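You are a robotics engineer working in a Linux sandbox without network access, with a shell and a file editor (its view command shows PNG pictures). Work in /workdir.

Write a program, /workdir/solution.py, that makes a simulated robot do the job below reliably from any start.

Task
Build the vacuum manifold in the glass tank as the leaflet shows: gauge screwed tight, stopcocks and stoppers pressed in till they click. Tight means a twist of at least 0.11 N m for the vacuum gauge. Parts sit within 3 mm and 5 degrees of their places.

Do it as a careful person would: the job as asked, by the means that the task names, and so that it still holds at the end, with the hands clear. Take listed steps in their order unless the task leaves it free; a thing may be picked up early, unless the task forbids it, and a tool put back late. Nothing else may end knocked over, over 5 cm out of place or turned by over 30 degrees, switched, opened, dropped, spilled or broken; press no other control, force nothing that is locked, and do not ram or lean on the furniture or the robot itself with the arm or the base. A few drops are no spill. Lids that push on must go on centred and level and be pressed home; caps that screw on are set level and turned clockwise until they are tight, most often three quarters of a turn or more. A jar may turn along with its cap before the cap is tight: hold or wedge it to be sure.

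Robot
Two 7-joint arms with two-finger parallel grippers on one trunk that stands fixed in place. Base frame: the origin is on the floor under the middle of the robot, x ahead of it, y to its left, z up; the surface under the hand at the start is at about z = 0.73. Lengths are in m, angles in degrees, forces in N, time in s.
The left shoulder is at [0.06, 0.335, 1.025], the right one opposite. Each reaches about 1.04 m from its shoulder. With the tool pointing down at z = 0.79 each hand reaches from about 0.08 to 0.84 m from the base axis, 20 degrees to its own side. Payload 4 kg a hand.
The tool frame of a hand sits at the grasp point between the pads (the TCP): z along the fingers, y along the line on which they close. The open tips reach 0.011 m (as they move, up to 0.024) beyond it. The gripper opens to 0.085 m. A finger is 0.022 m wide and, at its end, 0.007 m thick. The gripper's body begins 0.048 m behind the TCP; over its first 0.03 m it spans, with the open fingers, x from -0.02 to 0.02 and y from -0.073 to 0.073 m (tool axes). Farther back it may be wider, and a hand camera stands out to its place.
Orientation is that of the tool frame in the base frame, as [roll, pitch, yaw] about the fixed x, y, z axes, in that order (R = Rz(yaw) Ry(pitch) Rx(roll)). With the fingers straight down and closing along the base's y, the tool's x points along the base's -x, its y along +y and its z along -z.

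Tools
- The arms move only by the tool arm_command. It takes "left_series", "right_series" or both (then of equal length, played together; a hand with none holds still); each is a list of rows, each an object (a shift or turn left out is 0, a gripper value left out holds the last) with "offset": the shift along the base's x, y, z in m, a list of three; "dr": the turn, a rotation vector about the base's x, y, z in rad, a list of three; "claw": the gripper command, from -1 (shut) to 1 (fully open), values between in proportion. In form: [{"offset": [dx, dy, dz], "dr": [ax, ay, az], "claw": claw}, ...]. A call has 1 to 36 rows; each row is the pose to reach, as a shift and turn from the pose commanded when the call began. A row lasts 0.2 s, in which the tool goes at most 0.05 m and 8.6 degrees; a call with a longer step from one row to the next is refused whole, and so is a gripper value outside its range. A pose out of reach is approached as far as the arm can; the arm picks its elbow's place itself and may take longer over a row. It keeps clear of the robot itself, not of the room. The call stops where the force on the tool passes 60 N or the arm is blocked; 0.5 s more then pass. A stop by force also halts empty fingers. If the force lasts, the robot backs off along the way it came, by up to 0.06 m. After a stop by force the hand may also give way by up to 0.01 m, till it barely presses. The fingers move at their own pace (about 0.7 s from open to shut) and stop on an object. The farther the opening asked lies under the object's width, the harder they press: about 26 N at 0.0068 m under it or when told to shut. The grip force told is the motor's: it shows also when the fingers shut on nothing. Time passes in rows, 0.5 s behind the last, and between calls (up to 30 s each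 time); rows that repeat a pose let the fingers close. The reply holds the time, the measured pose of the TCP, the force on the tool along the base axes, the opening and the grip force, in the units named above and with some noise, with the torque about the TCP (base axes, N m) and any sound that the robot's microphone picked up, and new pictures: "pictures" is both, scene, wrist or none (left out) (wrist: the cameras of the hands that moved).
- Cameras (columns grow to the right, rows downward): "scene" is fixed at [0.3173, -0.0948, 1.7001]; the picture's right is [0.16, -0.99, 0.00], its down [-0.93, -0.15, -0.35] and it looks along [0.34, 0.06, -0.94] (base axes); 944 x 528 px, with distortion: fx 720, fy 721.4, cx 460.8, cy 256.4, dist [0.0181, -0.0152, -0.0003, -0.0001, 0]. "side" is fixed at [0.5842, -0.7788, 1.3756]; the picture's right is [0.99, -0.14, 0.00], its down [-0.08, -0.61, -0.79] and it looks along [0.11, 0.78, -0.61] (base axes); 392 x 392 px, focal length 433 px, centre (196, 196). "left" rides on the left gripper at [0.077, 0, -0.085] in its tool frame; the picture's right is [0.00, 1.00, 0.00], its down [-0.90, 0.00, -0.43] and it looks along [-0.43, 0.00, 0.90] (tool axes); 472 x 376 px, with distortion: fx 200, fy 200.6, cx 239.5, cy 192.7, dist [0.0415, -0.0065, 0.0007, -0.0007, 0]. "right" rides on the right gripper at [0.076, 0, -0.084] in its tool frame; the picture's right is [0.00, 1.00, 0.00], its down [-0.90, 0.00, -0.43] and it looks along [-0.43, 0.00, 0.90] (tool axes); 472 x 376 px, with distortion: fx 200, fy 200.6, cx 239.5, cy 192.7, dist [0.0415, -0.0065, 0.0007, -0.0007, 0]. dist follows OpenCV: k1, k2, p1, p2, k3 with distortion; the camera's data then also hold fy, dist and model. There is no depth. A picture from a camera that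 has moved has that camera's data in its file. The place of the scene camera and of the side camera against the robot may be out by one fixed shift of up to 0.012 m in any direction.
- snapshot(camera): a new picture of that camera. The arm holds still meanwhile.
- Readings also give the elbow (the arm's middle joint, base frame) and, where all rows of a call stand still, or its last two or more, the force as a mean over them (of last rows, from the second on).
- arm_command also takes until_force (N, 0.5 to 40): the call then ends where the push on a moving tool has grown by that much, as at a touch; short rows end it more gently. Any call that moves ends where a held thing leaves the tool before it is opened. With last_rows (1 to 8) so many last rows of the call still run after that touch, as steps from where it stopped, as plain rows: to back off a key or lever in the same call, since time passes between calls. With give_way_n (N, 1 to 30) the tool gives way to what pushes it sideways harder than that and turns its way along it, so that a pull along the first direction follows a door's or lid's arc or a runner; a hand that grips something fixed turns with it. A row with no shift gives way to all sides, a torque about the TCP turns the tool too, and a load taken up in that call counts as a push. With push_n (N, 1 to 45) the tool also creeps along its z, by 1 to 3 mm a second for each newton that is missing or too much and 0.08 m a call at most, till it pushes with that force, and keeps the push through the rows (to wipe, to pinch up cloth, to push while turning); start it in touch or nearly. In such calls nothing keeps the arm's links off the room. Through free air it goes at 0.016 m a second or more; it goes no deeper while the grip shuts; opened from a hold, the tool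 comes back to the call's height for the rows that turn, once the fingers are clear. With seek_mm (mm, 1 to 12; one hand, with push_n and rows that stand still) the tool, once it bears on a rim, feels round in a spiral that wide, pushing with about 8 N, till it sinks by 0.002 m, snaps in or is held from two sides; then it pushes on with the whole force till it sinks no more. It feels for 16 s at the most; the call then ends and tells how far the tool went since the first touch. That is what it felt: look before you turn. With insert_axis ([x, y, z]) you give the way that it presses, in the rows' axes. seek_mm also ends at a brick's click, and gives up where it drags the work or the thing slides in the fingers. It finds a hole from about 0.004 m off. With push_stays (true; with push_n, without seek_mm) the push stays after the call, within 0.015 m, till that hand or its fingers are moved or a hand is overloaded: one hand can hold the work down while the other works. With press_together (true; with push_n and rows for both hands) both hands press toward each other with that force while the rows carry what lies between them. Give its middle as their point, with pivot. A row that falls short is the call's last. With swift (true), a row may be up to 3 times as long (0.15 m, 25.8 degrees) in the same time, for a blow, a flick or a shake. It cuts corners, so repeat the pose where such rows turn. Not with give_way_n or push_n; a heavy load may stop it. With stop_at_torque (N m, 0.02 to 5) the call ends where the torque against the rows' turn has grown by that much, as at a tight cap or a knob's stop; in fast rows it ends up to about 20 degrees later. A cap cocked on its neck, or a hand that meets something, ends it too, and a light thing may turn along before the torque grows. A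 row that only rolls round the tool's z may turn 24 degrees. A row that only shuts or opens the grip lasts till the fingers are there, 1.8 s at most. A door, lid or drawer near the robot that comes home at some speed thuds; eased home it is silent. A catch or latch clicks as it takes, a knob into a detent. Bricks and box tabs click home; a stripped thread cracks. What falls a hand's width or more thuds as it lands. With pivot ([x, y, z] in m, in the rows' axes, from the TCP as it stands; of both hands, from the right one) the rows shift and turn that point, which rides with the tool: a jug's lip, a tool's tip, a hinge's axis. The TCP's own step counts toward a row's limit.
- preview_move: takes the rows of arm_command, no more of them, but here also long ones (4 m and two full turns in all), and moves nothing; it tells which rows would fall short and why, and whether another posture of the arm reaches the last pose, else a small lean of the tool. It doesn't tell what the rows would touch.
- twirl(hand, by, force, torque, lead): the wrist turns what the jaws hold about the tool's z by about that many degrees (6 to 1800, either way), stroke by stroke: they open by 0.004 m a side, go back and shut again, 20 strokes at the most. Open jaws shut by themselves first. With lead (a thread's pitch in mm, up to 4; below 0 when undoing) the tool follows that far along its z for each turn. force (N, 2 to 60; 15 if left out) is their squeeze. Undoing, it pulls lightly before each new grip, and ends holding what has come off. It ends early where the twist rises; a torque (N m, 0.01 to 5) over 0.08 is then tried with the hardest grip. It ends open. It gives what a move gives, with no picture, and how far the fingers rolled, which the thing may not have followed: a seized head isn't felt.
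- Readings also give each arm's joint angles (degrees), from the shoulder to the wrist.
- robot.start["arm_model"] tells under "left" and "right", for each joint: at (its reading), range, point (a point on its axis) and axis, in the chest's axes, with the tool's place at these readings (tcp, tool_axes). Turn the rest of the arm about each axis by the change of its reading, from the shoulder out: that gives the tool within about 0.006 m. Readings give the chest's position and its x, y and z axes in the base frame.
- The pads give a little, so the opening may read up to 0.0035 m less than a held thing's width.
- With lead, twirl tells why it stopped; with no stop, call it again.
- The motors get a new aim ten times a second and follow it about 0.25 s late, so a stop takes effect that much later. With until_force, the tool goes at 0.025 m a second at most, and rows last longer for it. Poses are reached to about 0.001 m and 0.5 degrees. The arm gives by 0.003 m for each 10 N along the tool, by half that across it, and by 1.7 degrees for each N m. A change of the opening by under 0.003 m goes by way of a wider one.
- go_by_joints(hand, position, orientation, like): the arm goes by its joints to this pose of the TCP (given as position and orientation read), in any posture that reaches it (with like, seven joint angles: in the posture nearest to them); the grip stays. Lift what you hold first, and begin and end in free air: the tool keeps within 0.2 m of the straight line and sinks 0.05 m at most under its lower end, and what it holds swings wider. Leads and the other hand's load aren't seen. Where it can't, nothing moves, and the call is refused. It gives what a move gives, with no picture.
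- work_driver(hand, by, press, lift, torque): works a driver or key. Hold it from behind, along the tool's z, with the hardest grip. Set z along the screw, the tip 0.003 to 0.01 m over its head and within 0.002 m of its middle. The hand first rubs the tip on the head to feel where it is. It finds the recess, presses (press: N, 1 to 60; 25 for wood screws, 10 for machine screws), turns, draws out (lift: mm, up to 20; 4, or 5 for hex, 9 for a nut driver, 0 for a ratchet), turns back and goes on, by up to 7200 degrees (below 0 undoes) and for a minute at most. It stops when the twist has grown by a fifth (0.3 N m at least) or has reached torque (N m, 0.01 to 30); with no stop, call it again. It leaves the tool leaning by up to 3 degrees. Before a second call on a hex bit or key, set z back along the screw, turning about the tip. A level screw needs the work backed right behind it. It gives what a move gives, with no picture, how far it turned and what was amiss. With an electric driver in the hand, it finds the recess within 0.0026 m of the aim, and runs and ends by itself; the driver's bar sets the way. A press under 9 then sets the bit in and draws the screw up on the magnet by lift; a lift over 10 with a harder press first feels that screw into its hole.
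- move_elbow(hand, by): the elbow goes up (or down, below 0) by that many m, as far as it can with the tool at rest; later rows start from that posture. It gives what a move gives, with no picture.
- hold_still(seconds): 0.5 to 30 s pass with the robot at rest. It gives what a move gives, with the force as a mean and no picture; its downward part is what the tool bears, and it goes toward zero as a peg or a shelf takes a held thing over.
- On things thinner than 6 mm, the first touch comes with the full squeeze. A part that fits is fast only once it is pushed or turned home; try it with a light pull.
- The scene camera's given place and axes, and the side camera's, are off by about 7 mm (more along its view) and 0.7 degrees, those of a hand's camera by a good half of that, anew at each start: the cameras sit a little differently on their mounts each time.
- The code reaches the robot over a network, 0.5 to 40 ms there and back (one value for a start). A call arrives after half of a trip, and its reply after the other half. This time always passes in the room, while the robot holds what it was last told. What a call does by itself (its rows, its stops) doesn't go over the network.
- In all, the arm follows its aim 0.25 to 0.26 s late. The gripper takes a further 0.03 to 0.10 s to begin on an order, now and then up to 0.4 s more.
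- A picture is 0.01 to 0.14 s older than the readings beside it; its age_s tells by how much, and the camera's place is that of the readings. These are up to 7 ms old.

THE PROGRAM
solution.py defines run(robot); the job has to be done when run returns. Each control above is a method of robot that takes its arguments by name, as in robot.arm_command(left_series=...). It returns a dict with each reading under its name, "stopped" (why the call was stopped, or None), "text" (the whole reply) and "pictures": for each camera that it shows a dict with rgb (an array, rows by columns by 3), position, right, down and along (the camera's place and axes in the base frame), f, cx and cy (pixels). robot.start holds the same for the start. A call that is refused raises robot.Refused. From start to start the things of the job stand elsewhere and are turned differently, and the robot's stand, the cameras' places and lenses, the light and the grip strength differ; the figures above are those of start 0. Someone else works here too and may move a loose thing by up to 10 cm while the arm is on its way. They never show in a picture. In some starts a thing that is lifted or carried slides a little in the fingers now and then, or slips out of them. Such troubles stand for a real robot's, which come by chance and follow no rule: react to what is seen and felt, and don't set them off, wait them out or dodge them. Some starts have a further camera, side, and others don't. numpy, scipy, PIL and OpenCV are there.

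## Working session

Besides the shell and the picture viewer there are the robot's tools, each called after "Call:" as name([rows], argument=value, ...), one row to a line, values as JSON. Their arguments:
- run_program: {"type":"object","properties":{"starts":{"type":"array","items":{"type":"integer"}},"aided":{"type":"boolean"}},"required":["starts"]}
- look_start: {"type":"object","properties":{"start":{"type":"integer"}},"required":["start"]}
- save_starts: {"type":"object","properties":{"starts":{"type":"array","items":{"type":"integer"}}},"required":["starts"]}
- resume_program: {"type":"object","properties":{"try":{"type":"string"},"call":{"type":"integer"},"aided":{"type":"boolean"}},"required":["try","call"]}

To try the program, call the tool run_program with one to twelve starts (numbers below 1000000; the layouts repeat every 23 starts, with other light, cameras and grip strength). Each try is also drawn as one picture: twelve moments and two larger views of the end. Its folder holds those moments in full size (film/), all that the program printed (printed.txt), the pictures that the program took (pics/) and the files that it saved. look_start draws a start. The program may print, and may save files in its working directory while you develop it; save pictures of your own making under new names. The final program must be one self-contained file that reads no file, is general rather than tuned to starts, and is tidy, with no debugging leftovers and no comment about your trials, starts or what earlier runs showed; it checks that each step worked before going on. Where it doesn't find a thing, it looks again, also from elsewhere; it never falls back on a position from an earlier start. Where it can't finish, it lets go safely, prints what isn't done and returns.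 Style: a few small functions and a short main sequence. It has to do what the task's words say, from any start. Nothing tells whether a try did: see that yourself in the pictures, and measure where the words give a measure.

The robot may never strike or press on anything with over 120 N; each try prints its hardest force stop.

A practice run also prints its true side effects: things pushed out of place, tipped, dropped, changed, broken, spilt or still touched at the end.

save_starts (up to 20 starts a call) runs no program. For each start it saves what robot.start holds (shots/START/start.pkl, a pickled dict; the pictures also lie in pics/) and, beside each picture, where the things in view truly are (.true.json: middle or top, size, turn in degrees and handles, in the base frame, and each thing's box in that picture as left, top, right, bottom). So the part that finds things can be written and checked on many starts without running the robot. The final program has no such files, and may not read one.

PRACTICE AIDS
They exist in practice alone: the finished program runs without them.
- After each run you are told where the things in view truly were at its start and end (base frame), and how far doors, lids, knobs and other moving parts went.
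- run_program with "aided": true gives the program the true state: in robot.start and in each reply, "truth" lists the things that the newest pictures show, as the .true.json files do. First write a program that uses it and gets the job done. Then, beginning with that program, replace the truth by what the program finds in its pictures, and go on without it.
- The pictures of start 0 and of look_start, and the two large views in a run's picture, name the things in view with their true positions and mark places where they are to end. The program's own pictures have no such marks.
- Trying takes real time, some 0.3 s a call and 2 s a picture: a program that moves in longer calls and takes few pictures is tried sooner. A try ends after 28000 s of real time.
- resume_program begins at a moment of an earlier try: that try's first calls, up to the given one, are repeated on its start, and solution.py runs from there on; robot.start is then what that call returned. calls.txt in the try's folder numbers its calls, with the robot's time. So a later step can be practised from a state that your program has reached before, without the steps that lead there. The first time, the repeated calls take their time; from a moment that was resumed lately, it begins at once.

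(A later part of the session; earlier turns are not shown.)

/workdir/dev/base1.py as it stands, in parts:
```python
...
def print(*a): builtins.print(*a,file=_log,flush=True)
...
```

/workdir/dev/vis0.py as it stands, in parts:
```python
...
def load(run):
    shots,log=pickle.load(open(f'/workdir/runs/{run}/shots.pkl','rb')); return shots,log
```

```bash
cd /workdir; cat src/h_plan.py src/i_act.py src/j_job.py
```

```text
# ---------------------------------------------------------------- choosing a grasp

Grip = namedtuple('Grip', 'width low high alike')
GRIPS = {'rack': Grip(14, 46, 81, 180), 'gasket': Grip(60, 6, 11, 180), 'cover': Grip(60, 5, 18, 180),
         'tube': Grip(16, 40, 75, 15), 'gauge': Grip(37.7, 23, 40, 15), 'stopcock': Grip(14.5, 9, 33, 360),
         'stopper': Grip(17.8, 7, 19, 15), **dict.fromkeys(CARTRIDGES, Grip(19.4, 61.5, 70, 15))}
LEANS = np.array([0, 8, 16, 25, 35, 45, 55, 70, 90, 110, 125, 135])
SPARE, NARROW = np.array([22, 11, 5]), np.array([0, 0.6, 1.6])
Move = namedtuple('Move', 'cost arm grasp opening seat spin release')


class Seat:
    """A place for a part, fixed to a base. The part sinks into it by depth, the last of which it may drop."""

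    def __init__(self, kind, base, offset, depth=0, drop=0):
        self.kind, self.base, self.offset, self.depth, self.drop, self.thing = kind, base, offset, depth, drop, None

    @property
    def goal(self):
        return self.base.pose @ self.offset if self.base else self.offset

    @property
    def pose(self):
        return self.thing.pose if self.thing else self.goal


def sunk(thing, things):
    """How far a part has to rise to be clear of the hole that it may stand in."""
    return max(support(thing.middle + Z * 100, [t for t in things if t is not thing]) - thing.skin[:, 2].min(), 0)


@functools.cache
def grasps(kind):
    """Poses of the tool in the part's frame, by turn about its axis and by style, and what speaks against each."""
    width, low, high, _ = GRIPS[kind]
    long = width > 50
    styles = lattice(np.unique([LEANS, -LEANS]), (2, 4, 7, 11), (-50, -25, 0, 25, 50) if long else (-5, 0, 5))
    lean, depth, aside = styles[np.abs(styles[:, 0]) < 30 if long else (styles[:, 2] == 0) | (np.abs(styles[:, 0]) > 30)].T
    tools = (frame(np.outer(aside * long, X) + Z * max(high - 6, (low + high) / 2), turn(np.outer(lean, Y)) @ DOWN)
             @ frame(np.outer(aside * (not long), X) + np.outer(depth - fingertip(width), Z)))
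    line = local(tools, np.outer(spread(low, high, 0.5), Z)) + (X * long * aside[:, None])[:, None] @ tools[:, :3, :3]
    touch = np.sum((np.abs(line[..., 0]) < 11) & (line[..., 2] < fingertip(width)), 1) / 2
    costs = 2.5 * ramp(touch, min(high - low, 12), 4) + NEVER * (touch < 4) + (11 - depth) / 8 + np.abs(aside) / 12
    tools = frame(axes=turn(np.outer(range(0, 360, 180 if long else 15), Z)))[:, None] @ tools
    skin = local(tools, SHAPES[kind].skin[SHAPES[kind].skin[:, 2] > low - 12][::3])
    clash = [distance_to(solid, skin).min(-1) < 0.7 for solid in hand_shape(round(width + 3)).solids[:7]]
    return tools, costs + NEVER * np.any(clash, 0)


class Planner:
    """Weighs the ways to take a part to a seat, also by way of places where it is set down and gripped anew."""

    def __init__(self, bench, thing, later=()):
        self.bench, self.thing, self.kind = bench, thing, thing.kind
        self.others = [other for other in bench.things if other is not thing]
        self.now, self.then = Relief(self.others, bench.wall), Relief([*self.others, *later], bench.wall)
        self.beside = Relief(self.others[:1], bench.beside)
        self.tools, self.own = grasps(self.kind)

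    def crowding(self, tools, relief):
        """For each of SPARE, what speaks against these poses of the hand, opened by so much more."""
        skins = [apply(np.float32(tools), np.float32(hand_shape(round(GRIPS[self.kind].width + spare)).skin))
                 for spare in (0, *SPARE)]
        shut, *opened = map(relief.crowding, skins)
        return np.maximum(shut, opened).T + NARROW + 3 * (self.beside.depth(skins[0], 0) > 0)[:, None]

    def table(self, pose, relief, lift=0):
        """By arm, turn and style: what speaks against that grasp on the part in this pose."""
        tools = pose @ self.tools
        lean = 180 - tilt(tools)
        strain = np.array([np.maximum(arm.strain(tools), arm.strain(shifted(tools, Z * (lift + 25))))
                           for arm in self.bench.arms])
        costs, open_ = np.full(lean.shape, float(NEVER)), (self.own.min(0) < NEVER) & (lean < 58) & (strain.min(0) < 1)
        costs[open_] = self.crowding(tools[open_], relief).min(1) if open_.any() else NEVER
        return costs + lean / 12 + strain + NEVER * (strain >= 1)

    def arrivals(self, seat, relief, alike):
        """The tables for a seat, with the part turned about its axis by each multiple of an angle."""
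        table = self.table(shifted(seat.goal, Z * seat.drop), relief, seat.depth - seat.drop)
        return [(np.roll(table, -angle * table.shape[1] // 360, 1), seat, angle) for angle in range(0, 360, alike)]

    def free_spots(self, count):
        """The places on the table, near the robot, that are farthest from everything."""
        leaflet = self.others[0]
        spots = apply(table_frame(leaflet), lattice(spread(-290, 290, 8), spread(-335, -40, 8), [0]))
        points = np.concatenate([thing.skin[::3] for thing in self.bench.things])
        room = KDTree(points[:, :2]).query(spots[:, :2])[0]
        for _ in range(count):
            best = np.argmax(np.minimum(room, 80) - norm(spots - [520, 0, TABLE]) / 20)
            if room[best] > self.thing.shape.radius + 6:
                yield spots[best]
            room = np.minimum(room, norm(spots - spots[best]) / 2)

    def upright_rests(self):
        for stand in self.others:
            for pose in homes(stand, self.kind, 1.5):
                seat = Seat(self.kind, stand, pose, stand.shape.height - pose[2, 3])
                if not any(t.shape.small and norm((t.middle - seat.goal[:3, 3])[:2]) < 32 for t in self.others):
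                    yield seat, 1
        for spot in self.free_spots(3):
            yield Seat(self.kind, None, frame(spot)), 0 if self.kind == 'stopper' else 6

    def lying_rests(self):
        for spot, angle in itertools.product(self.free_spots(2), range(0, 360, 45)):
            pose = set_down(self.kind, turn(Z * angle) @ turn(X * 90) @ turn(Z * 180))
            yield Seat(self.kind, None, shifted(pose, spot - apply(pose, self.thing.shape.middle) * [1, 1, 0])), 0

    def moves(self, seat, detours, direct=True):
        """The first moves of the ways to the seat with up to so many rests, the best first."""
        options = self.arrivals(seat, self.then, GRIPS[self.kind].alike)
        final = len(options)
        for rests in (self.upright_rests, self.lying_rests)[:detours]:
            onward = self.own + np.min([table for table, *_ in options], 0)
            for rest, extra in rests():
                for table, _, angle in self.arrivals(rest, self.then, 15):
                    if tilt(rest.goal) < 1 or GRIPS[self.kind].alike == 15 or not 110 < angle < 250:
                        options.append((table + np.min(table + onward) + 3 + extra, rest, angle))
        options = options[0 if direct else final:]
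        onward = np.array([table for table, *_ in options] or [self.own[None] + NEVER])
        totals = self.own + self.table(self.thing.pose, self.now, sunk(self.thing, self.others)) + onward.min(0)
        while totals.min() < NEVER:
            best = arm, *grasp = np.unravel_index(np.argmin(totals), totals.shape)
            _, seat, angle = options[np.argmin(onward[(slice(None), *best)])]
            tool, spin = self.tools[tuple(grasp)], frame(axes=turn(Z * angle))
            ends = [(self.thing.pose @ tool, self.now), (shifted(seat.goal, Z * seat.drop) @ spin @ tool, self.then)]
            opening, release = (GRIPS[self.kind].width + SPARE[np.argmin(self.crowding(pose[None], relief))]
                                for pose, relief in ends)
            yield Move(totals[best], self.bench.arms[arm], tool, opening, seat, spin, release)
            totals[arm][norm(self.tools[..., :3, 2] - tool[:3, 2]) + norm(self.tools[..., :3, 1] - tool[:3, 1]) < 0.3] = NEVER


# ---------------------------------------------------------------- picking and placing

DOWNWARD = {'insert_axis': [0, 0, -1]}
PRESS = {'rack': 4, 'gasket': 5, 'cover': 10, 'gauge': 4, 'stopcock': 5, 'stopper': 4}
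CLICKS = ('stopcock', 'stopper')


def hover(bench, arm, focus, where, height, opening=None):
    """Come down to this height over where(), a pose that follows the thing in focus, and look at it."""
    tall = max([OVERHEAD] + [t.skin[:, 2].max() for t in bench.things[1:]
                             if t is not arm.load and norm(t.middle - focus.middle) < 120 + t.shape.radius])
    safe = tall + 12 - apply(where(), arm.outline())[:, 2].min()
    bench.travel(arm, arm.shaft(where(), 0, max(safe, height))[-1], opening)
    view = bench.check(arm, focus)
    if safe > height + 15:
        arm.go(arm.shaft(where(), safe, height), 20)
        view = bench.check(arm, focus)
    return view


def grip(arm, thing):
    """Shut the fingers on the thing, which thereby comes to their middle and squares up with them."""
    arm.grip(0)
    if not -3.5 < arm.opening - GRIPS[thing.kind].width < 2:
        raise Trouble(f'the fingers did not shut on the {thing.kind} as they should')
    hold = inv(arm.pose) @ thing.pose
    middle = apply(hold, Z * GRIPS[thing.kind].high)
    level = hold[:3, 2] if thing.shape.small or thing.kind == 'rack' else hold[:3, 0]
    hold = turned(hold, np.degrees(np.cross(level, unit(level * [1, 0, 1]))), middle)
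    arm.load, arm.hold = thing, shifted(hold, -Y * middle[1])


def pick(bench, thing, move):
    arm, planned = move.arm, thing.pose
    clear = thing.skin[:, 2].max() - apply(thing.pose @ move.grasp, hand_shape(round(move.opening)).skin)[:, 2].min()
    hover(bench, arm, thing, lambda: thing.pose @ move.grasp, clear + 15, move.opening)
    if norm(gap(planned, thing.pose)[0]) > 5:
        raise Trouble(f'the {thing.kind} stands a little elsewhere than planned for')
    tool = thing.pose @ move.grasp
    arm.go(arm.shaft(tool, arm.pose[2, 3] - tool[2, 3], clear + 3), 12)
    arm.settle(shifted(tool, Z * (clear + 3)), 1)
    if arm.follow([tool], 4, until_force=4) and arm.pose[2, 3] > tool[2, 3] + 2:
        raise Trouble(f'the fingers met something on their way to the {thing.kind}')
    arm.settle(tool)
    grip(arm, thing)
    arm.rise(sunk(thing, bench.things) + 20)


def lower(arm, tool, seat):
    """Lower the load into the seat, feeling for the way in if it meets the rim. Returns how much is left to go."""
    def descend(height, step):
        arm.follow([shifted(tool, [*(arm.pose - tool)[:2, 3] * felt, height])], step, until_force=2.5)
        return arm.pose[2, 3] - tool[2, 3]

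    felt = False
    arm.settle(shifted(tool, Z * (seat.depth + 3)), 0.4, 4)
    left = descend(max(seat.depth - 4, -1), 1)
    if seat.depth and left > seat.depth - 2:
        arm.command([arm.pose] * 3, push_n=5, seek_mm=4, **DOWNWARD)
        felt, left = True, arm.pose[2, 3] - tool[2, 3]
    if 8 + seat.drop < left < seat.depth - 2:
        left = descend(seat.drop + 4, 5)
    if seat.drop + 0.5 < left < seat.depth - 2:
        left = descend(seat.drop or -1, 1.2)
    return left - seat.drop


def let_go(arm, opening, rise):
    arm.load = None
    arm.grip(opening)
    arm.rise(rise)


def place(bench, move):
    """Put the load in the move's seat, and see that it is there."""
    arm, seat, thing = move.arm, move.seat, move.arm.load
    base = seat.base and getattr(seat.base, 'thing', seat.base)

    def tool():
        return seat.goal @ move.spin @ inv(arm.hold)

    if base:
        across = base.pose[:3, 1] * np.sign(base.pose[:3, 1] @ (arm.shoulder - base.middle))
        view = hover(bench, arm, base, lambda: shifted(tool(), across * 85 * (not thing.shape.small)), seat.depth + 30)
        if base in bench.built:
            before = base.pose
            score = fit([base], [view], bench.things, (1.5, 1.5, 0.5, 0.3, 0.3, 1), (3, 2, 1.5, 1.5))
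            log('   base', base.kind, round(score, 2), *gap(before, base.pose))
    else:
        bench.travel(arm, shifted(tool(), Z * 20))
    arm.go([shifted(tool(), Z * max(arm.pose[2, 3] - tool()[2, 3], seat.depth + 10)), shifted(tool(), Z * (seat.depth + 3))], 15)
    heard = len(arm.sounds)
    log('   aim', thing.kind, seat.goal[:3, 3])
    left = lower(arm, tool(), seat)
    if base in bench.built and thing.kind in PRESS and 'snap' not in arm.sounds[heard:] and left < seat.depth - 2:
        arm.command([arm.pose] * 6, push_n=PRESS[thing.kind], **DOWNWARD)
        left = arm.pose[2, 3] - tool()[2, 3]
    log('   left', round(left, 1), 'off', (arm.pose - tool())[:2, 3], arm.sounds[heard:])
    if left > 2.5 + 3 * (thing.kind == 'gauge'):
        arm.rise(seat.depth + 10 - left, 6)
        raise Trouble(f'the {thing.kind} did not go in')
    thing.pose = shifted(seat.goal @ move.spin, (arm.pose - tool())[:3, 3] * [1, 1, 0] * (base not in bench.built))
    let_go(arm, move.release, seat.drop + 45)
    if base in bench.built:
        seat.thing, thing.pose = thing, seat.goal
        bench.built.append(thing)
    view, before = bench.view(arm), thing.pose
    thing.score = fit([thing], [view], bench.things, (2, 2, 1, 1, 1, 5), (4, 3, 2, 1.5))
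    log('   placed', thing.kind, round(thing.score, 2), *gap(before, thing.pose))


def strokes(bench, gauge):
    """The arm and the poses of its hand, round the gauge clockwise, that make the longest stroke."""
    relief, best = Relief([t for t in bench.things if t is not gauge], bench.wall), (0, None, None)
    tools, _ = grasps('gauge')
    for arm, lean in itertools.product(bench.arms, (0, 8, -8, 16, -16, 25, -25)):
        tool = frame(Z * 33, turn(Y * lean) @ DOWN) @ frame(Z * (7 - fingertip(38)))
        poses = frame(gauge.pose[:3, 3], turn(np.outer(np.arange(0, -720, -7.5), Z))) @ tool
        free = (arm.strain(shifted(poses, Z * 10)) < 1) & (relief.crowding(apply(poses, hand_shape(50).skin)) < 2)
        runs, count = ndimage.label(free)
        for run in (poses[runs == i + 1] for i in range(count)):
            best = max(best, (len(run) - abs(lean) / 2, arm, run), key=lambda option: option[0])
    return best[1:]


def screw_in(bench, gauge):
    """Turn the gauge clockwise, stroke by stroke, till it is tight."""
    arm, poses = strokes(bench, gauge)
    log('   stroke', arm.hand, len(poses), tilt(poses[0]))
    start, around = gauge.pose, inv(gauge.pose) @ poses
    hover(bench, arm, gauge, lambda: gauge.pose @ around[0], 30, 50)
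    for _ in range(30):
        poses = gauge.pose @ around
        arm.go([poses[0]], 8)
        arm.settle(poses[0])
        arm.grip(0)
        rest = arm.torque[2]
        for part in np.array_split(poses[1:], len(poses) // 36 + 1):
            arm.command(shifted(part, Z * (arm.pose - part[0])[2, 3]), push_n=5, stop_at_torque=0.2, **DOWNWARD)
            if arm.stopped:
                break
        arm.read(arm.robot.hold_still(seconds=0.5))
        twist = arm.torque[2] - rest
        log('   twist', twist)
        arm.grip(50)
        if twist > 0.15:
            return arm.rise(40)
        here = np.argmin(norm(gap(poses, arm.pose)[1]))
        arm.go(poses[here::-1][::1])
    raise Trouble('the gauge did not get tight')


# ---------------------------------------------------------------- the job

def leaflet_seats(tank):
    """The seats of all parts, in the leaflet's order."""
    rack, gasket = Seat('rack', tank, frame(Z * 4), 92), Seat('gasket', tank, frame(Z * 90), 6)
    tubes = [Seat('tube', rack, frame((x, 0, 4)), 42, 17 * (abs(x) > 50)) for x in sorted(PORTS, key=abs, reverse=True)]
    cover = Seat('cover', gasket, frame(Z * 6), 5)
    stopcocks = [Seat('stopcock', cover, frame((x, 0, 9)), 9) for x in PORTS]
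    cartridges = [Seat(colour, below, frame(Z * 23), 10) for colour, below in zip(CARTRIDGES, stopcocks)]
    stoppers = [Seat('stopper', below, frame(Z * 63), 7) for below in cartridges]
    return [rack, *tubes, gasket, cover, Seat('gauge', cover, frame(Z * 10), 8), *stopcocks, *cartridges, *stoppers]


def feasible(bench, thing, move):
    arm, start = move.arm, thing.pose @ move.grasp
    end, relief = shifted(move.seat.goal, Z * move.seat.drop) @ move.spin @ move.grasp, bench.relief(arm)
    bench.park(*[other for other in bench.arms if other is not arm])
    return arm.manages(np.r_[arm.route(start, relief), arm.route(end, relief, start)])


def best_move(bench, things, seat, later=(), direct=True):
    """One of the things and the first move that takes it toward the seat, or to a rest if direct is false."""
    planners = [Planner(bench, thing, later) for thing in things]
    for detours in (0, 1, 2)[not direct:1 + 2 * things[0].shape.small]:
        options = [(planner.thing, move) for planner in planners
                   for move in itertools.islice(planner.moves(seat, detours, direct), 5)]
        for thing, move in sorted(options, key=lambda option: option[1].cost):
            if (move.cost < 10 + 12 * detours or detours == 2 or not thing.shape.small) and feasible(bench, thing, move):
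                log('MOVE', thing.kind, thing.middle, round(tilt(thing.pose)), move.arm.hand, round(move.cost, 1), 'lean', round(180 - tilt(move.grasp)),
                    'open', move.opening, move.release, 'to', 'seat' if move.seat is seat else (move.seat.base and move.seat.base.kind, move.seat.goal[:3, 3], round(tilt(move.seat.goal))))
                return thing, move
    raise Trouble(f'there is no way to take the {seat.kind} to its place')


def carry(bench, thing, move):
    pick(bench, thing, move)
    for _ in range(4):
        try:
            return place(bench, move)
        except Trouble as trouble:
            log('TROUBLE', trouble)
    raise Trouble(f'the {thing.kind} did not go in')


def set_aside(bench, thing, seats):
    """Move a small part to where it is in nobody's way and can be fetched in its turn."""
    seat = next(seat for seat in seats if seat.kind == thing.kind and not seat.thing)
    later = [Thing(s.kind, s.goal) for s in seats[:seats.index(seat)] if not s.thing]
    while True:
        _, move = best_move(bench, [thing], seat, later, False)
        carry(bench, thing, move)
        if tilt(move.seat.goal) < 1:
            return
        bench.inspect(thing)


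def hemmed_in(bench, thing, seats):
    """Whether the part will be much harder to grip in its turn, with the manifold half built, than it is now."""
    last = max(i for i, seat in enumerate(seats) if seat.kind == thing.kind)
    earlier = [Thing(seat.kind, seat.goal) for seat in seats[:last]]
    gone = {t.kind for t in earlier} - {thing.kind}
    planner = Planner(bench, thing)
    then = Relief([t for t in planner.others if t.kind not in gone] + earlier, bench.wall)
    now, later = (np.min(planner.own + planner.table(thing.pose, relief)) for relief in (planner.now, then))
    log('   hem', thing.kind, thing.middle, round(now, 1), round(later, 1))
    return later > max(5.5, now + 2)


def overhanging(bench, thing):
    """The small parts that reach over a thing."""
    inner = apply(thing.pose, thing.shape.skin - thing.shape.normals * 1.5)
    return [other for other in bench.loose() if other is not thing and other.shape.small and not thing.shape.small
            and norm(other.middle - thing.middle) < 130 and Relief([other], 0).depth(inner, 0) > 0]


def fill(bench, seat, seats):
    while not seat.thing:
        things = [thing for thing in bench.loose() if thing.kind == seat.kind]
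        for other in overhanging(bench, things[0]):
            set_aside(bench, other, seats)
        thing, move = best_move(bench, things, seat)
        carry(bench, thing, move)
    if seat.kind == 'gauge':
        screw_in(bench, seat.thing)


def build(bench):
    bench.survey()
    seats = leaflet_seats(bench.the('tank'))
    for thing in bench.loose():
        if thing.shape.small and thing.kind != 'tube' and hemmed_in(bench, thing, seats):
            set_aside(bench, thing, seats)
    for seat in seats:
        fill(bench, seat, seats)
```

```bash
cd /workdir; for f in build.sh debug.py m1.py lib.py det.sh two.sh p1.py p2.py; do echo "--- $f"; cat dev/$f; done; ls dev/scenes; ls runs/020_start23 runs/021_start10; ls shots | head -30
```

```text
--- build.sh
#!/bin/bash
cd /workdir; cat src/[a-y]_*.py dev/debug.py dev/$1.py > solution.py; python3 -m py_compile solution.py && wc -l solution.py
--- debug.py

# ---- development only
import pickle, time, builtins, traceback
np.set_printoptions(precision=1, suppress=True, linewidth=200)
_log = open('log.txt', 'w'); _shots = []; _calls = [0]; _t0 = time.time(); _now = [0]
def log(*a): builtins.print(f'[{_calls[0]} {_now[0]:.0f}]', *a, file=_log, flush=True)
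class Spy:
    def __init__(s, robot): s.r = robot; s.start = robot.start; s.Refused = robot.Refused; s.last = dict(robot.start)
    def __getattr__(s, name):
        def call(**kw):
            try: r = getattr(s.r, name)(**kw)
            except s.Refused as e: log('REFUSED', name, e); raise
            s.last.update(r); _calls[0] += 1; _now[0] = r.get('time_s', _now[0])
            ex = [l for l in r['text'].split('\n') if l and not any(l.startswith(k) for k in ('left_', 'right_', 'time_s', 'chest', 'left joints', 'right joints'))]
            if name == 'snapshot':
                h = kw['camera']; p = dict(r['pictures'][h]); p['rgb'] = cv2.imencode('.png', p['rgb'])[1]
                _shots.append(dict(p, cam=h, call=_calls[0], state={k: v for k, v in s.last.items() if k not in ('pictures', 'text', 'arm_model')})); log('  snap', len(_shots) - 1, h)
            elif name == 'preview_move':
                if 'every row is in reach' not in r['text']: log('  preview', ' '.join(ex)[:300])
            else:
                h = kw.get('hand') or ('left' if 'left_series' in kw else 'right'); rows = kw.get(h + '_series', [])
                log('  ', h[0], name[:3], len(rows), *[f'{k}={v}' for k, v in kw.items() if 'series' not in k and k != 'insert_axis'], 'p', np.array(r[h + '_position']) * 1000, 'w', round(r[h + '_grip_width'] * 1000, 1),
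                    'F', r[h + '_ft_force'], 'Mz', r[h + '_wrist_torque'][2], *(['q', np.int_(r[h + '_joint angles']), 'el', round(r[h + '_elbow'][2], 2)] if len(rows) > 8 else []), *[e[:60] if e.startswith('stopped in') and 'changed by' in e else e[:250] for e in ex])
            return r
        return call
def save(extra=None): pickle.dump((_shots, extra), open('shots.pkl', 'wb'))
--- m1.py
def run(robot):
    b = Bench(Spy(robot))
    try:
        b.first_look(); log('mounts', *[a.mount for a in b.arms], 'leaflet', b.things[0].pose[:3, 3])
        b.look_over(table_points(b.the('leaflet'), 30), 3, 300, TABLE + 120, b.views)
        for a in b.arms: b.park(a, TABLE + 120)
    except Exception: log(traceback.format_exc()); print('EXC')
    print('views', len(b.views), 'real', round(time.time() - _t0)); save()
--- lib.py
import pickle,glob,json,time,sys,os
import numpy as np,cv2
for f in sorted(glob.glob('/workdir/src/[a-y]_*.py')): exec(compile(open(f).read(),f,'exec'))
np.set_printoptions(precision=2,suppress=True,linewidth=200)
NAME={'manifold tank':'tank','collecting rack':'rack','tank gasket':'gasket','manifold cover':'cover','collecting tube':'tube','vacuum gauge':'gauge','stopcock':'stopcock','cartridge stopper':'stopper'}
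def truth(n):
    out={}
    for f in sorted(glob.glob(f'/workdir/shots/{n%23}/pics/*.true.json')):
        for t in json.load(open(f))['things']: out[(t['name'],tuple(t['centre']))]=t
    return list(out.values())
def tthing(t):
    k=NAME.get(t['name'],t['name'].split()[0]); R=turn(Z*t['yaw'])
    return Thing(k,frame(np.array(t['centre'])*1000-R@(SHAPES[k].middle-Y*2.7*(k=='stopcock')),R))
def load(run,tags=('survey',)):
    shots,log=pickle.load(open(f'/workdir/runs/{run}/shots.pkl','rb'))
    mk=lambda p,m:View(p['cam'],p,frame(np.array(p['state'][p['cam']+'_position'])*1000,Rotation.from_euler('xyz',p['state'][p['cam']+'_orientation'],degrees=True).as_matrix()),p['state'][p['cam']+'_grip_width']*1000,m)
    V=[mk(p,np.zeros(6)) for p in shots if p['tag']=='survey']
    mounts,cloud=calibrate(V)
    V=[mk(p,mounts[p['cam']]) for p in shots if p['tag']=='survey']
    return V,mounts,cloud,[(p,mk(p,mounts[p['cam']])) for p in shots if p['tag']!='survey' and p['cam'] in HANDS]
def draw(view,things,box=None,s=3,others=None,gamma=1):
    im=view.rgb[...,::-1]
    x0,y0,x1,y1=box or (0,0,472,376)
    M=np.float32([[s,0,(0.5-x0)*s-0.5],[0,s,(0.5-y0)*s-0.5]])
    im=cv2.warpAffine(im,M,(int((x1-x0)*s),int((y1-y0)*s)),flags=cv2.INTER_CUBIC); im=(255*(im/255.)**gamma).astype(np.uint8)
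    for t in things:
        P=apply(t.pose,t.shape.outline(local(t.pose,view.eye))[0]); P=P[~hidden(view.eye,P,others or things)]
        for u in view.pixels(P)@M[:,:2].T+M[:,2]:
            if abs(u).max()<5000: cv2.circle(im,(int(round(u[0])),int(round(u[1]))),1 if s>2.5 else 0,(0,0,255),-1)
    return im
def crop(view,thing,size=300,pad=1.15,things=None,gamma=1,show=True):
    c=view.pixels(thing.middle); r=max(8,pad*thing.shape.radius*200/local(view.pose,thing.middle)[2])
    return cv2.resize(draw(view,[thing] if show else [],(c[0]-r,c[1]-r,c[0]+r,c[1]+r),size/2/r,things,gamma),(size,size))
def best_views(V,t,n):
    ok=[v for v in V if v.sees(v.pixels(apply(t.pose,t.shape.skin[::7]))).mean()>0.9]
    return sorted(ok,key=lambda v:norm(v.eye-t.middle))[:n]
def grid(ims,cols,out='/workdir/pics/a.png'):
    ims=list(ims)
    while len(ims)%cols: ims.append(ims[0]*0)
    cv2.imwrite(out,np.vstack([np.hstack(ims[i:i+cols]) for i in range(0,len(ims),cols)]))
CAM=frame((77, 0, -85), np.array([[0, 1, 0], [-0.9026, 0, -0.4306], [-0.4306, 0, 0.9026]]).T)
def pics_of(run):
    shots,extra=pickle.load(open(f'/workdir/runs/{run}/shots.pkl','rb')); out=[]
    for p in shots:
        h=p['cam']; p['rgb']=cv2.imdecode(p['rgb'],1); st=p['state']
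        if h+'_position' in st: out.append((h,p,frame(np.array(st[h+'_position'])*1000,Rotation.from_euler('xyz',st[h+'_orientation'],degrees=True).as_matrix()),st[h+'_grip_width']*1000))
        else: out.append((h,p,frame(np.array(p['position'])*1000,np.column_stack([p[k] for k in('right','down','along')]))@inv(CAM),85))
    return out,extra
def load2(run,n=None):
    P,extra=pics_of(run)
    mounts,cloud=calibrate([View(*p,np.zeros(6)) for p in P[:12]])
    V=[View(*p,mounts[p[0]]) for p in P[:n]]
    tone={h:usual_table_tone([v for v in V[:12] if v.hand==h]) for h in HANDS}
    for v in V: classify(v,tone[v.hand])
    return V,find_leaflet(V[:12],cloud)
--- det.sh
cd /workdir/dev; L=("$@"); h=$(( (${#L[@]}+1)/2 )); export OMP_NUM_THREADS=1 OPENBLAS_NUM_THREADS=1
(python3 t17.py "${L[@]:0:$h}" > /tmp/a.txt 2>&1 &  python3 t17.py "${L[@]:$h}" > /tmp/b.txt 2>&1; wait); cat /tmp/a.txt /tmp/b.txt | sed 's/array//g; s/np.float64//g' | cut -c1-420
--- two.sh
cd /workdir/dev; S=$1; shift; L=("$@"); h=$(( (${#L[@]}+1)/2 )); export OMP_NUM_THREADS=1 OPENBLAS_NUM_THREADS=1
(python3 $S "${L[@]:0:$h}" > /tmp/a.txt 2>&1 &  python3 $S "${L[@]:$h}" > /tmp/b.txt 2>&1; wait); cat /tmp/a.txt /tmp/b.txt | sed 's/array//g; s/np.float64//g; s/\[ /[/g; s/  */ /g' | cut -c1-600
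--- p1.py
from lib import *
class R:
    start=pickle.load(open('/workdir/shots/6/start.pkl','rb'))
def bench_of(n):
    b=Bench(R); sc=pickle.load(open(f'scenes/{n}.pkl','rb')); b.things=[Thing('leaflet',sc[0][1],LEAFLET)]+[Thing(k,p) for k,p in sc[1:]]
    b.wall,b.beside=surroundings(b.things[0]); t=b.the('tank'); y=[x for x in truth(n) if x['name']=='manifold tank'][0]['yaw']
    if abs((bearing(t.pose[:3,0])-y+180)%360-180)>90: t.pose=t.pose@frame(axes=turn(Z*180))
    return b
def seats_of(tank):
    rack=Seat('rack',tank,frame(Z*4),92); gasket=Seat('gasket',tank,frame(Z*90),6); cover=Seat('cover',gasket,frame(Z*6),5)
    cocks=[Seat('stopcock',cover,frame((x,0,9)),9) for x in PORTS]; carts=[Seat(k,c,frame(Z*23),10) for k,c in zip(CARTRIDGES,cocks)]
    return [rack,*[Seat('tube',rack,frame((x,0,4)),42,12) for x in PORTS],gasket,cover,Seat('gauge',cover,frame(Z*10),8),*cocks,*carts,*[Seat('stopper',c,frame(Z*63),7) for c in carts]]
def show(m,t):
    if m is None: return f'{t.kind[:3]+t.kind[-2:]}:NONE{np.int_(t.middle[:2])}/{tilt(t.pose):.0f}'
    return f"{t.kind[:3]+t.kind[-2:]}:{m.arm.hand[0]}{m.cost:.0f}/{180-tilt(m.grasp):.0f}"
if __name__=='__main__':
  for n in map(int,sys.argv[1:]):
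    b=bench_of(n); t0=time.time(); out=[]; used=[]
    for seat in seats_of(b.the('tank')):
        ts=[t for t in b.things if t.kind==seat.kind and t not in used]
        if not ts: out.append('missing'); b.things.append(Thing(seat.kind,seat.goal)); used.append(b.things[-1]); continue
        t=ts[0]; m=next(Planner(b,t).moves(seat,0),None); out.append(show(m,t)); t.pose=seat.goal; seat.thing=t; used.append(t)
    print(n,f'{time.time()-t0:.0f}s',*out,flush=True)
--- p2.py
from p1 import *
import lib
def mock_carry(b,t,m):
    t.pose=m.seat.goal@m.spin
    if m.seat.base is not None and getattr(m.seat.base,'thing',m.seat.base) in b.built: m.seat.thing=t; t.pose=m.seat.goal; b.built.append(t)
out=[]
def mlog(*a):
    if a[0]=='MOVE':
        k=a[1]; rest=a[-1]
        if rest!='seat' or a[5]>7.5: out.append(f"{k[:3]+k[-2:]}{np.int_(a[2][:2])}{'/%d'%a[3] if a[3] else ''}:{a[4][0]}{a[5]:.0f}/{a[7]}"+('' if rest=='seat' else f">{(rest[0] or 'table')[:5]}{rest[2] or ''}"))
lib.carry=mock_carry; lib.log=mlog; lib.feasible=lambda *a:True; lib.screw_in=lambda b,g:out.append('screw%s%d/%d'%((lambda a,p:(a.hand[0],len(p),180-tilt(p[0])))(*strokes(b,g))))
Bench.survey=lambda s:None; Bench.inspect=lambda s,t:None
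for n in map(int,sys.argv[1:]):
    b=bench_of(n); b.built=[b.the('tank')]; t0=time.time(); out.clear()
    if n==19: b.things.append(Thing('stopcock',frame((727,121,737.5),turn(Z*12)@turn(Y*-88)@turn(Z*0))))
    try: build(b)
    except Trouble as e: out.append(str(e))
    print(n,f'{time.time()-t0:.0f}s',*out,flush=True)
0.pkl
1.pkl
10.pkl
11.pkl
12.pkl
13.pkl
14.pkl
15.pkl
16.pkl
17.pkl
18.pkl
19.pkl
2.pkl
20.pkl
21.pkl
22.pkl
3.pkl
4.pkl
5.pkl
6.pkl
7.pkl
8.pkl
9.pkl
runs/020_start23:
calls.txt
film.png
log.txt
printed.txt
shots.pkl
solution.py

runs/021_start10:
calls.txt
film.png
log.txt
printed.txt
shots.pkl
solution.py
0
1
10
11
12
13
14
15
16
17
18
19
2
20
21
22
3
4
5
6
7
8
9
```

View /workdir/start0/pics/000_scene.png

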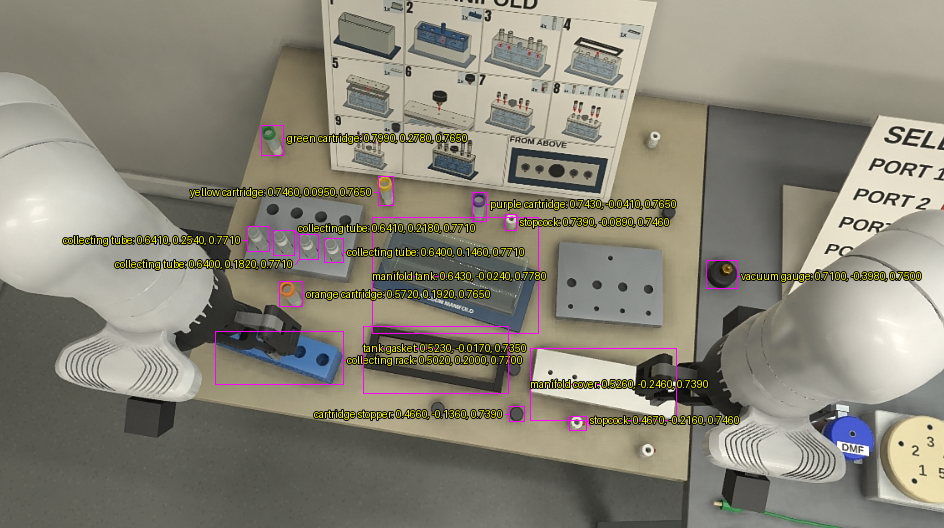

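```bash
cd /workdir; cat dev/e5.py dev/e6.py dev/base1.py | head -150; ls pics | head -30; du -sh runs shots
```

```text
PARK={'left':[0.38,0.52,1.0],'right':[0.38,-0.52,1.0]}
def claw(w): return w/0.0425-1
def tip(w): return 0.011+np.sqrt(0.0575**2-(w/2-0.0057)**2)-0.044
class Aid(Bot):
    def park(s,h):
        p,R=s.pose(h); s.move(h,[p[0],p[1],max(p[2],0.97)]); s.move(h,PARK[h],orient(0))
    def truth(s):
        s.snap('scene'); s.tr=s.last['truth']
    def th(s,n,i=0):
        t=[t for t in s.tr if n in t['name']][i]; return np.array(t['centre']),t['yaw']
    def show(s,*names):
        for t in s.tr:
            if any(n in t['name'] for n in names): print('   T',t['name'],t['centre'],t['yaw'],t['tilt'],t['foot_top_z'],{k:v for k,v in t.items() if k not in('name','centre','yaw','tilt','foot_top_z','size','box')} or '')
    def fine(s,h,p,R,n=3):
        for i in range(n):
            s.move(h,p,R,hold=1,step=0.02)
            e=s.pose(h)[0]-p
            if np.linalg.norm(e[:2])<0.0003: break
        print('   fine',i,(e*1000).round(2),np.degrees(Rot.from_matrix(s.pose(h)[1]@R.T).as_rotvec()).round(2))
    def grab(s,h,tips,R,w,wo,zup=0.93):
        p=np.array(tips)-R[:,2]*tip(w); s.move(h,[p[0],p[1],0.95],R,claw=claw(wo)); s.move(h,p+UP*0.02,R); s.fine(h,p,R)
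        s.move(h,p,R,claw=-1,hold=2); print('width',s.last[h+'_grip_width'],s.last[h+'_grasp_force'],s.last[h+'_position'],s.last[h+'_ft_force'])
        q=s.pose(h)[0]; s.move(h,q+UP*0.05,R,step=0.015); s.move(h,[q[0],q[1],zup],R,hold=2); print('weight',s.last.get(h+'_mean force'),s.last[h+'_grip_width']); return q
    def rows(s,h,offs,**kw):
        r=s.upd(s.r.arm_command(**{h+'_series':[{'offset':list(o)} for o in offs]},**kw)); s.tell(h,r); return r
    def tell(s,h,r):
        ex=[l for l in r['text'].split('\n') if not any(l.startswith(k) for k in('left_','right_','time_s','chest','left joints','right joints'))]
        print('  t',r['time_s'],'p',r[h+'_position'],r[h+'_orientation'],'F',r[h+'_ft_force'],'M',r[h+'_wrist_torque'],'w',r[h+'_grip_width'],r['stopped'] or '',*ex)
    def down(s,h,dz,f=4,step=0.004):
        n=int(np.ceil(dz/step)); return s.rows(h,[-UP*dz*(i+1)/n for i in range(n)],until_force=f)
    def release(s,h,w,tag=''):
        p,R=s.pose(h); s.move(h,p,R,claw=claw(w),hold=1); s.move(h,p+UP*0.03,R,step=0.01,quiet=False); s.snap(h,tag); s.move(h,[p[0],p[1],0.97],R)
def run(robot):
    b=Aid(robot); h='left'
    b.park('left'); b.park('right'); b.truth()
    c,yaw=b.th('rack'); sp=(yaw-90)%180
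    q=b.grab(h,[c[0],c[1],0.795],orient(sp),0.014,0.035,0.94)
    b.truth(); b.show('rack','tank'); T,ty=b.th('manifold tank')
    R=orient(ty+90); b.move(h,[T[0],T[1],0.94],R); b.fine(h,np.array([T[0],T[1],q[2]+0.102]),R); b.snap(h,'rack over')
    b.down(h,0.05); b.down(h,0.06); b.release(h,0.025,'rack in'); b.park(h); b.truth(); b.show('rack','tank','tube')
    for i,u in enumerate((0.073,0.04,-0.04,-0.073)):
        tubes=[t for t in b.tr if 'tube' in t['name'] and t['centre'][1]>0.17]; c=min((t['centre'] for t in tubes),key=lambda c:c[1])
        C,cy=b.th('rack'); a=np.radians(cy%180); P=C+u*np.array([np.cos(a),np.sin(a),0])
        R=orient(90); q=b.grab(h,[c[0],c[1],0.799],R,0.016,0.03,0.94)
        b.move(h,[P[0],P[1],0.94],R); b.move(h,[P[0],P[1],q[2]+0.06],R); b.fine(h,np.array([P[0],P[1],q[2]+0.052]),R); b.snap(h,'tube over')
        b.down(h,0.02); b.down(h,0.035); b.release(h,0.021,'tube in'); b.park(h); b.truth(); b.show('tube','rack')
    for h,n,zt in(('left','gasket',0.734),('right','cover',0.739)):
        c,yaw=b.th(n); sp=yaw%180 if h=='left' else yaw%180-180
        q=b.grab(h,[c[0],c[1],zt],orient(sp),0.06,0.075,0.90); b.snap(h,n+' held')
        T,ty=b.th('manifold tank'); R=orient(ty%180 if h=='left' else ty%180-180)
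        b.move(h,[T[0],T[1],0.90],R); b.fine(h,np.array([T[0],T[1],q[2]+0.106]),R); b.snap(h,n+' over')
        b.down(h,0.02); b.down(h,0.01,12,0.002); b.release(h,0.075,n+' on'); b.park(h); b.truth(); b.show(n,'manifold tank')
    b.save()
def run(robot):
    b=Aid(robot)
    for h,P,R in (('right',np.array([0.64,-0.06,0.93]),orient(0,(25,0))),('left',np.array([0.65,0.10,0.90]),orient(90))):
        b.move(h,P+UP*0.03,R); b.move(h,P,R,hold=1)
        def cmd(offs,**kw):
            b.upd(robot.arm_command(**{h+'_series':[{'offset':list(o)} for o in offs]},**kw)); return b.pose(h)[0]
        def show(tag,L): print(h,tag,' '.join('(%.1f %.1f %.1f)'%tuple(e*1000) for e in L))
        Z=np.zeros(3)
        show('still',[cmd([Z])-P for i in range(6)])
        show('still3',[cmd([Z]*5)-P for i in range(4)])
        show('corr',[cmd([P-b.pose(h)[0]]*2)-P for i in range(8)])
        show('corr.5',[cmd([0.5*(P-b.pose(h)[0])]*2)-P for i in range(8)])
        show('down2',[cmd([-UP*0.002])-P for i in range(6)]); cmd([UP*0.012])
        show('updown',[cmd([UP*0.008,UP*0.008,UP*0.004,Z])-P for i in range(6)])
        L=[]
        for i in range(8):
            d=P-b.pose(h)[0]; L.append(cmd([d+UP*0.008,d+UP*0.008,d+UP*0.006,d+UP*0.004,d+UP*0.002,d])-P)
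        show('updown corr',L)
        show('down1',[cmd([-UP*0.0005,-UP*0.001])-P for i in range(6)]); cmd([UP*0.006])
        L=[]
        for i in range(6):
            d=P-b.pose(h)[0]; L.append(cmd([d+UP*0.008,d+UP*0.008,d+UP*0.006,d+UP*0.004,d+UP*0.002,d])-P); L.append(cmd([-UP*0.002,-UP*0.004],until_force=3)-P)
        show('pairs',L)
        L=[]
        for i in range(8):
            d=P-b.pose(h)[0]; L.append(cmd([d+np.array([np.cos(k*2.4),np.sin(k*2.4),0])*0.003*0.7**k for k in range(7)]+[d])-P)
        show('dither',L)
        b.park(h)
import numpy as np, cv2, time, pickle
from scipy.spatial.transform import Rotation as Rot
import builtins
_log=open('log.txt','w')
def print(*a): builtins.print(*a,file=_log,flush=True)
def unit(v): v=np.asarray(v,float); return v/np.linalg.norm(v)
def rot(v): return Rot.from_rotvec(v).as_matrix()
UP=np.array([0,0,1.]); DOWN=np.diag([-1.,1,-1])
def orient(spin,lean=(0,0)):
    """lean: degrees toward base x,y that the fingers point"""
    return rot(np.radians([lean[1],-lean[0],0]))@rot(UP*np.radians(spin))@DOWN
def split(R,lo):
    z=R[:,2]; h=np.hypot(z[0],z[1]); lean=z[:2]/max(h,1e-9)*np.degrees(np.arctan2(h,-z[2]))
    M=orient(0,lean).T@R
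    return (np.degrees(-np.arctan2(M[1,0],M[0,0]))-lo)%360+lo,lean
LO={'left':-60,'right':-300}
class Bot:
    def __init__(s,robot):
        s.r=robot; s.last=dict(robot.start); s.shots=[]; s.log=[]
    def pose(s,h):
        return np.array(s.last[h+'_position']),Rot.from_euler('xyz',s.last[h+'_orientation'],degrees=True).as_matrix()
    def upd(s,r):
        s.last.update(r); s.log.append({k:v for k,v in r.items() if k not in('pictures','truth')}); return r
    def move(s,h,p,R=None,claw=None,step=0.04,rstep=8,hold=0,quiet=True,**kw):
        p0,R0=s.pose(h); p=np.asarray(p,float); R=R0 if R is None else R
        (s0,l0),(s1,l1)=split(R0,LO[h]),split(R,LO[h])
        n=max(1,int(np.ceil(max(np.linalg.norm(p-p0)/step,(abs(s1-s0)+np.linalg.norm(l1-l0))/rstep))))
        if n+hold>36:
            s.move(h,(p0+p)/2,orient((s0+s1)/2,(l0+l1)/2),claw,step,rstep); return s.move(h,p,R,claw,step,rstep,hold,**kw)
        rows=[]
        for i in range(1,n+1+hold):
            t=min(1,i/n)
            rows.append({'offset':list((p-p0)*t),'dr':list(Rot.from_matrix(orient(s0+(s1-s0)*t,l0+(l1-l0)*t)@R0.T).as_rotvec())})
        if claw is not None: rows[0]['claw']=claw
        r=s.upd(s.r.arm_command(**{h+'_series':rows},**kw))
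        pm,Rm=s.pose(h); e=(pm-p)*1000; er=np.degrees(Rot.from_matrix(Rm@R.T).as_rotvec())
        ex=[l for l in r['text'].split('\n') if not any(l.startswith(k) for k in('left_','right_','time_s','chest','left joints','right joints'))]
        s.log[-1].update(h=h,target=p,R=R)
        if not quiet or ex or r['stopped']: print(h,'n',n,'e',e.round(1),er.round(1),'q',r[h+'_joint angles'],'el',r[h+'_elbow'][2],'F',r[h+'_ft_force'],r['stopped'] or '',*ex)
        return r
    def snap(s,c,tag=''):
        r=s.upd(s.r.snapshot(camera=c)); pic=r['pictures'][c]
        s.shots.append(dict(pic,tag=tag,cam=c,state={k:v for k,v in s.last.items() if k not in('pictures','text','arm_model')}))
        return pic
    def save(s): pickle.dump((s.shots,s.log),open('shots.pkl','wb'))
CAMP=np.array([0.077,0,-0.085]); CAMR=np.array([[0,1,0],[-0.9026,0,-0.4306],[-0.4306,0,0.9026]]).T
a.png
b.png
m0.png
m1.png
m2.png
m3.png
454M	runs
97M	shots
```

```bash
cd /workdir; head -20 runs/020_start23/calls.txt | cut -c1-200; tail -3 runs/020_start23/calls.txt | cut -c1-200; tail -5 runs/020_start23/log.txt | cut -c1-250; cat runs/020_start23/printed.txt | head; python3 - <<'E'
import json,glob
f=sorted(glob.glob('/workdir/shots/6/pics/*.true.json'))[0]
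d=json.load(open(f)); print(d.keys()); 
for t in d['things'][:16]: print(t)
E
grep -n "fix6\|pickle.load" dev/e*.py dev/aid.py | head
```

```text
1 3.0 s arm_command
2 7.3 s go_by_joints
3 8.8 s arm_command
4 8.8 s snapshot
5 10.9 s arm_command
6 10.9 s snapshot
7 14.1 s arm_command
8 14.1 s snapshot
9 16.8 s arm_command
10 16.8 s snapshot
11 18.4 s arm_command
12 18.4 s snapshot
13 20.9 s arm_command
14 20.9 s snapshot
15 23.8 s arm_command
16 27.6 s go_by_joints
17 30.1 s arm_command
18 30.1 s snapshot
19 32.2 s arm_command
20 32.2 s snapshot
63 95.9 s arm_command
64 95.9 s snapshot
65 99.7 s arm_command
[60 89]   snap 19 left
[62 92]    l arm 13 p [ 330.3  460.3 1009.3] w 85.3 F [0.0, -0.2, 0.0] Mz -0.02 q [-21   1   4 112   0  66  64] el 1.45
[63 96]    r arm 16 p [ 881.5 -312.9  910.7] w 84.9 F [0.5, -0.1, -0.1] Mz -0.03 q [21 62 23 46 20 46 28] el 1.22
[64 96]   snap 20 right
[65 100]    r arm 16 p [ 327.2 -458.3 1010.1] w 84.9 F [0.0, 0.8, 0.4] Mz -0.03 q [ -5   0  20 113   0  66  45] el 1.45
views 21 real 119
dict_keys(['time_s', 'things'])
{'name': 'manifold tank', 'centre': [0.655, 0.027, 0.778], 'size': [0.22, 0.096, 0.096], 'yaw': -90.0, 'tilt': 0, 'foot_top_z': [0.73, 0.826], 'box': [65, 194, 183, 247]}
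{'name': 'collecting rack', 'centre': [0.513, 0.238, 0.77], 'size': [0.173, 0.043, 0.081], 'yaw': 176.0, 'tilt': 0, 'foot_top_z': [0.73, 0.811], 'box': [206, 115, 231, 201]}
{'name': 'tank gasket', 'centre': [0.482, 0.08, 0.735], 'size': [0.19, 0.06, 0.011], 'yaw': -108.0, 'tilt': 0, 'foot_top_z': [0.73, 0.741], 'box': [94, 112, 191, 170]}
{'name': 'manifold cover', 'centre': [0.473, -0.267, 0.739], 'size': [0.19, 0.06, 0.018], 'yaw': 104.0, 'tilt': 0, 'foot_top_z': [0.73, 0.748], 'box': [-6, 108, 21, 146]}
{'name': 'collecting tube', 'centre': [0.654, 0.312, 0.771], 'size': [0.016, 0.016, 0.075], 'yaw': -92.0, 'tilt': 0, 'foot_top_z': [0.734, 0.809], 'box': [247, 215, 255, 233]}
{'name': 'orange cartridge', 'centre': [0.766, 0.202, 0.765], 'size': [0.02, 0.02, 0.07], 'yaw': -5.0, 'tilt': 0, 'foot_top_z': [0.73, 0.8], 'box': [201, 246, 212, 269]}
{'name': 'collecting tube', 'centre': [0.653, 0.276, 0.771], 'size': [0.016, 0.016, 0.075], 'yaw': -92.0, 'tilt': 0, 'foot_top_z': [0.734, 0.809], 'box': [232, 214, 239, 232]}
{'name': 'green cartridge', 'centre': [0.549, 0.333, 0.765], 'size': [0.02, 0.02, 0.07], 'yaw': -126.0, 'tilt': 0, 'foot_top_z': [0.73, 0.8], 'box': [258, 171, 269, 189]}
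{'name': 'collecting tube', 'centre': [0.652, 0.24, 0.771], 'size': [0.016, 0.016, 0.075], 'yaw': -92.0, 'tilt': 0, 'foot_top_z': [0.734, 0.809], 'box': [216, 213, 224, 232]}
{'name': 'purple cartridge', 'centre': [0.761, 0.126, 0.765], 'size': [0.02, 0.02, 0.07], 'yaw': -153.0, 'tilt': 0, 'foot_top_z': [0.73, 0.8], 'box': [170, 245, 184, 267]}
{'name': 'collecting tube', 'centre': [0.65, 0.204, 0.771], 'size': [0.016, 0.016, 0.075], 'yaw': -92.0, 'tilt': 0, 'foot_top_z': [0.734, 0.809], 'box': [199, 213, 209, 232]}
{'name': 'yellow cartridge', 'centre': [0.754, -0.038, 0.765], 'size': [0.02, 0.02, 0.07], 'yaw': -92.0, 'tilt': 0, 'foot_top_z': [0.73, 0.8], 'box': [99, 244, 117, 263]}
{'name': 'vacuum gauge', 'centre': [0.75, -0.138, 0.75], 'size': [0.038, 0.038, 0.04], 'yaw': 75.0, 'tilt': 0, 'foot_top_z': [0.73, 0.77], 'box': [62, 242, 83, 258]}
{'name': 'stopcock', 'centre': [0.572, -0.059, 0.746], 'size': [0.015, 0.02, 0.033], 'yaw': -8.0, 'tilt': 0, 'foot_top_z': [0.73, 0.763], 'box': [80, 179, 94, 190]}
{'name': 'cartridge stopper', 'centre': [0.487, -0.132, 0.739], 'size': [0.018, 0.018, 0.019], 'yaw': 58.0, 'tilt': 0, 'foot_top_z': [0.73, 0.749], 'box': [31, 139, 47, 149]}
{'name': 'stopcock', 'centre': [0.647, -0.285, 0.746], 'size': [0.015, 0.02, 0.033], 'yaw': -26.0, 'tilt': 0, 'foot_top_z': [0.73, 0.763], 'box': [-6, 208, 4, 218]}
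```

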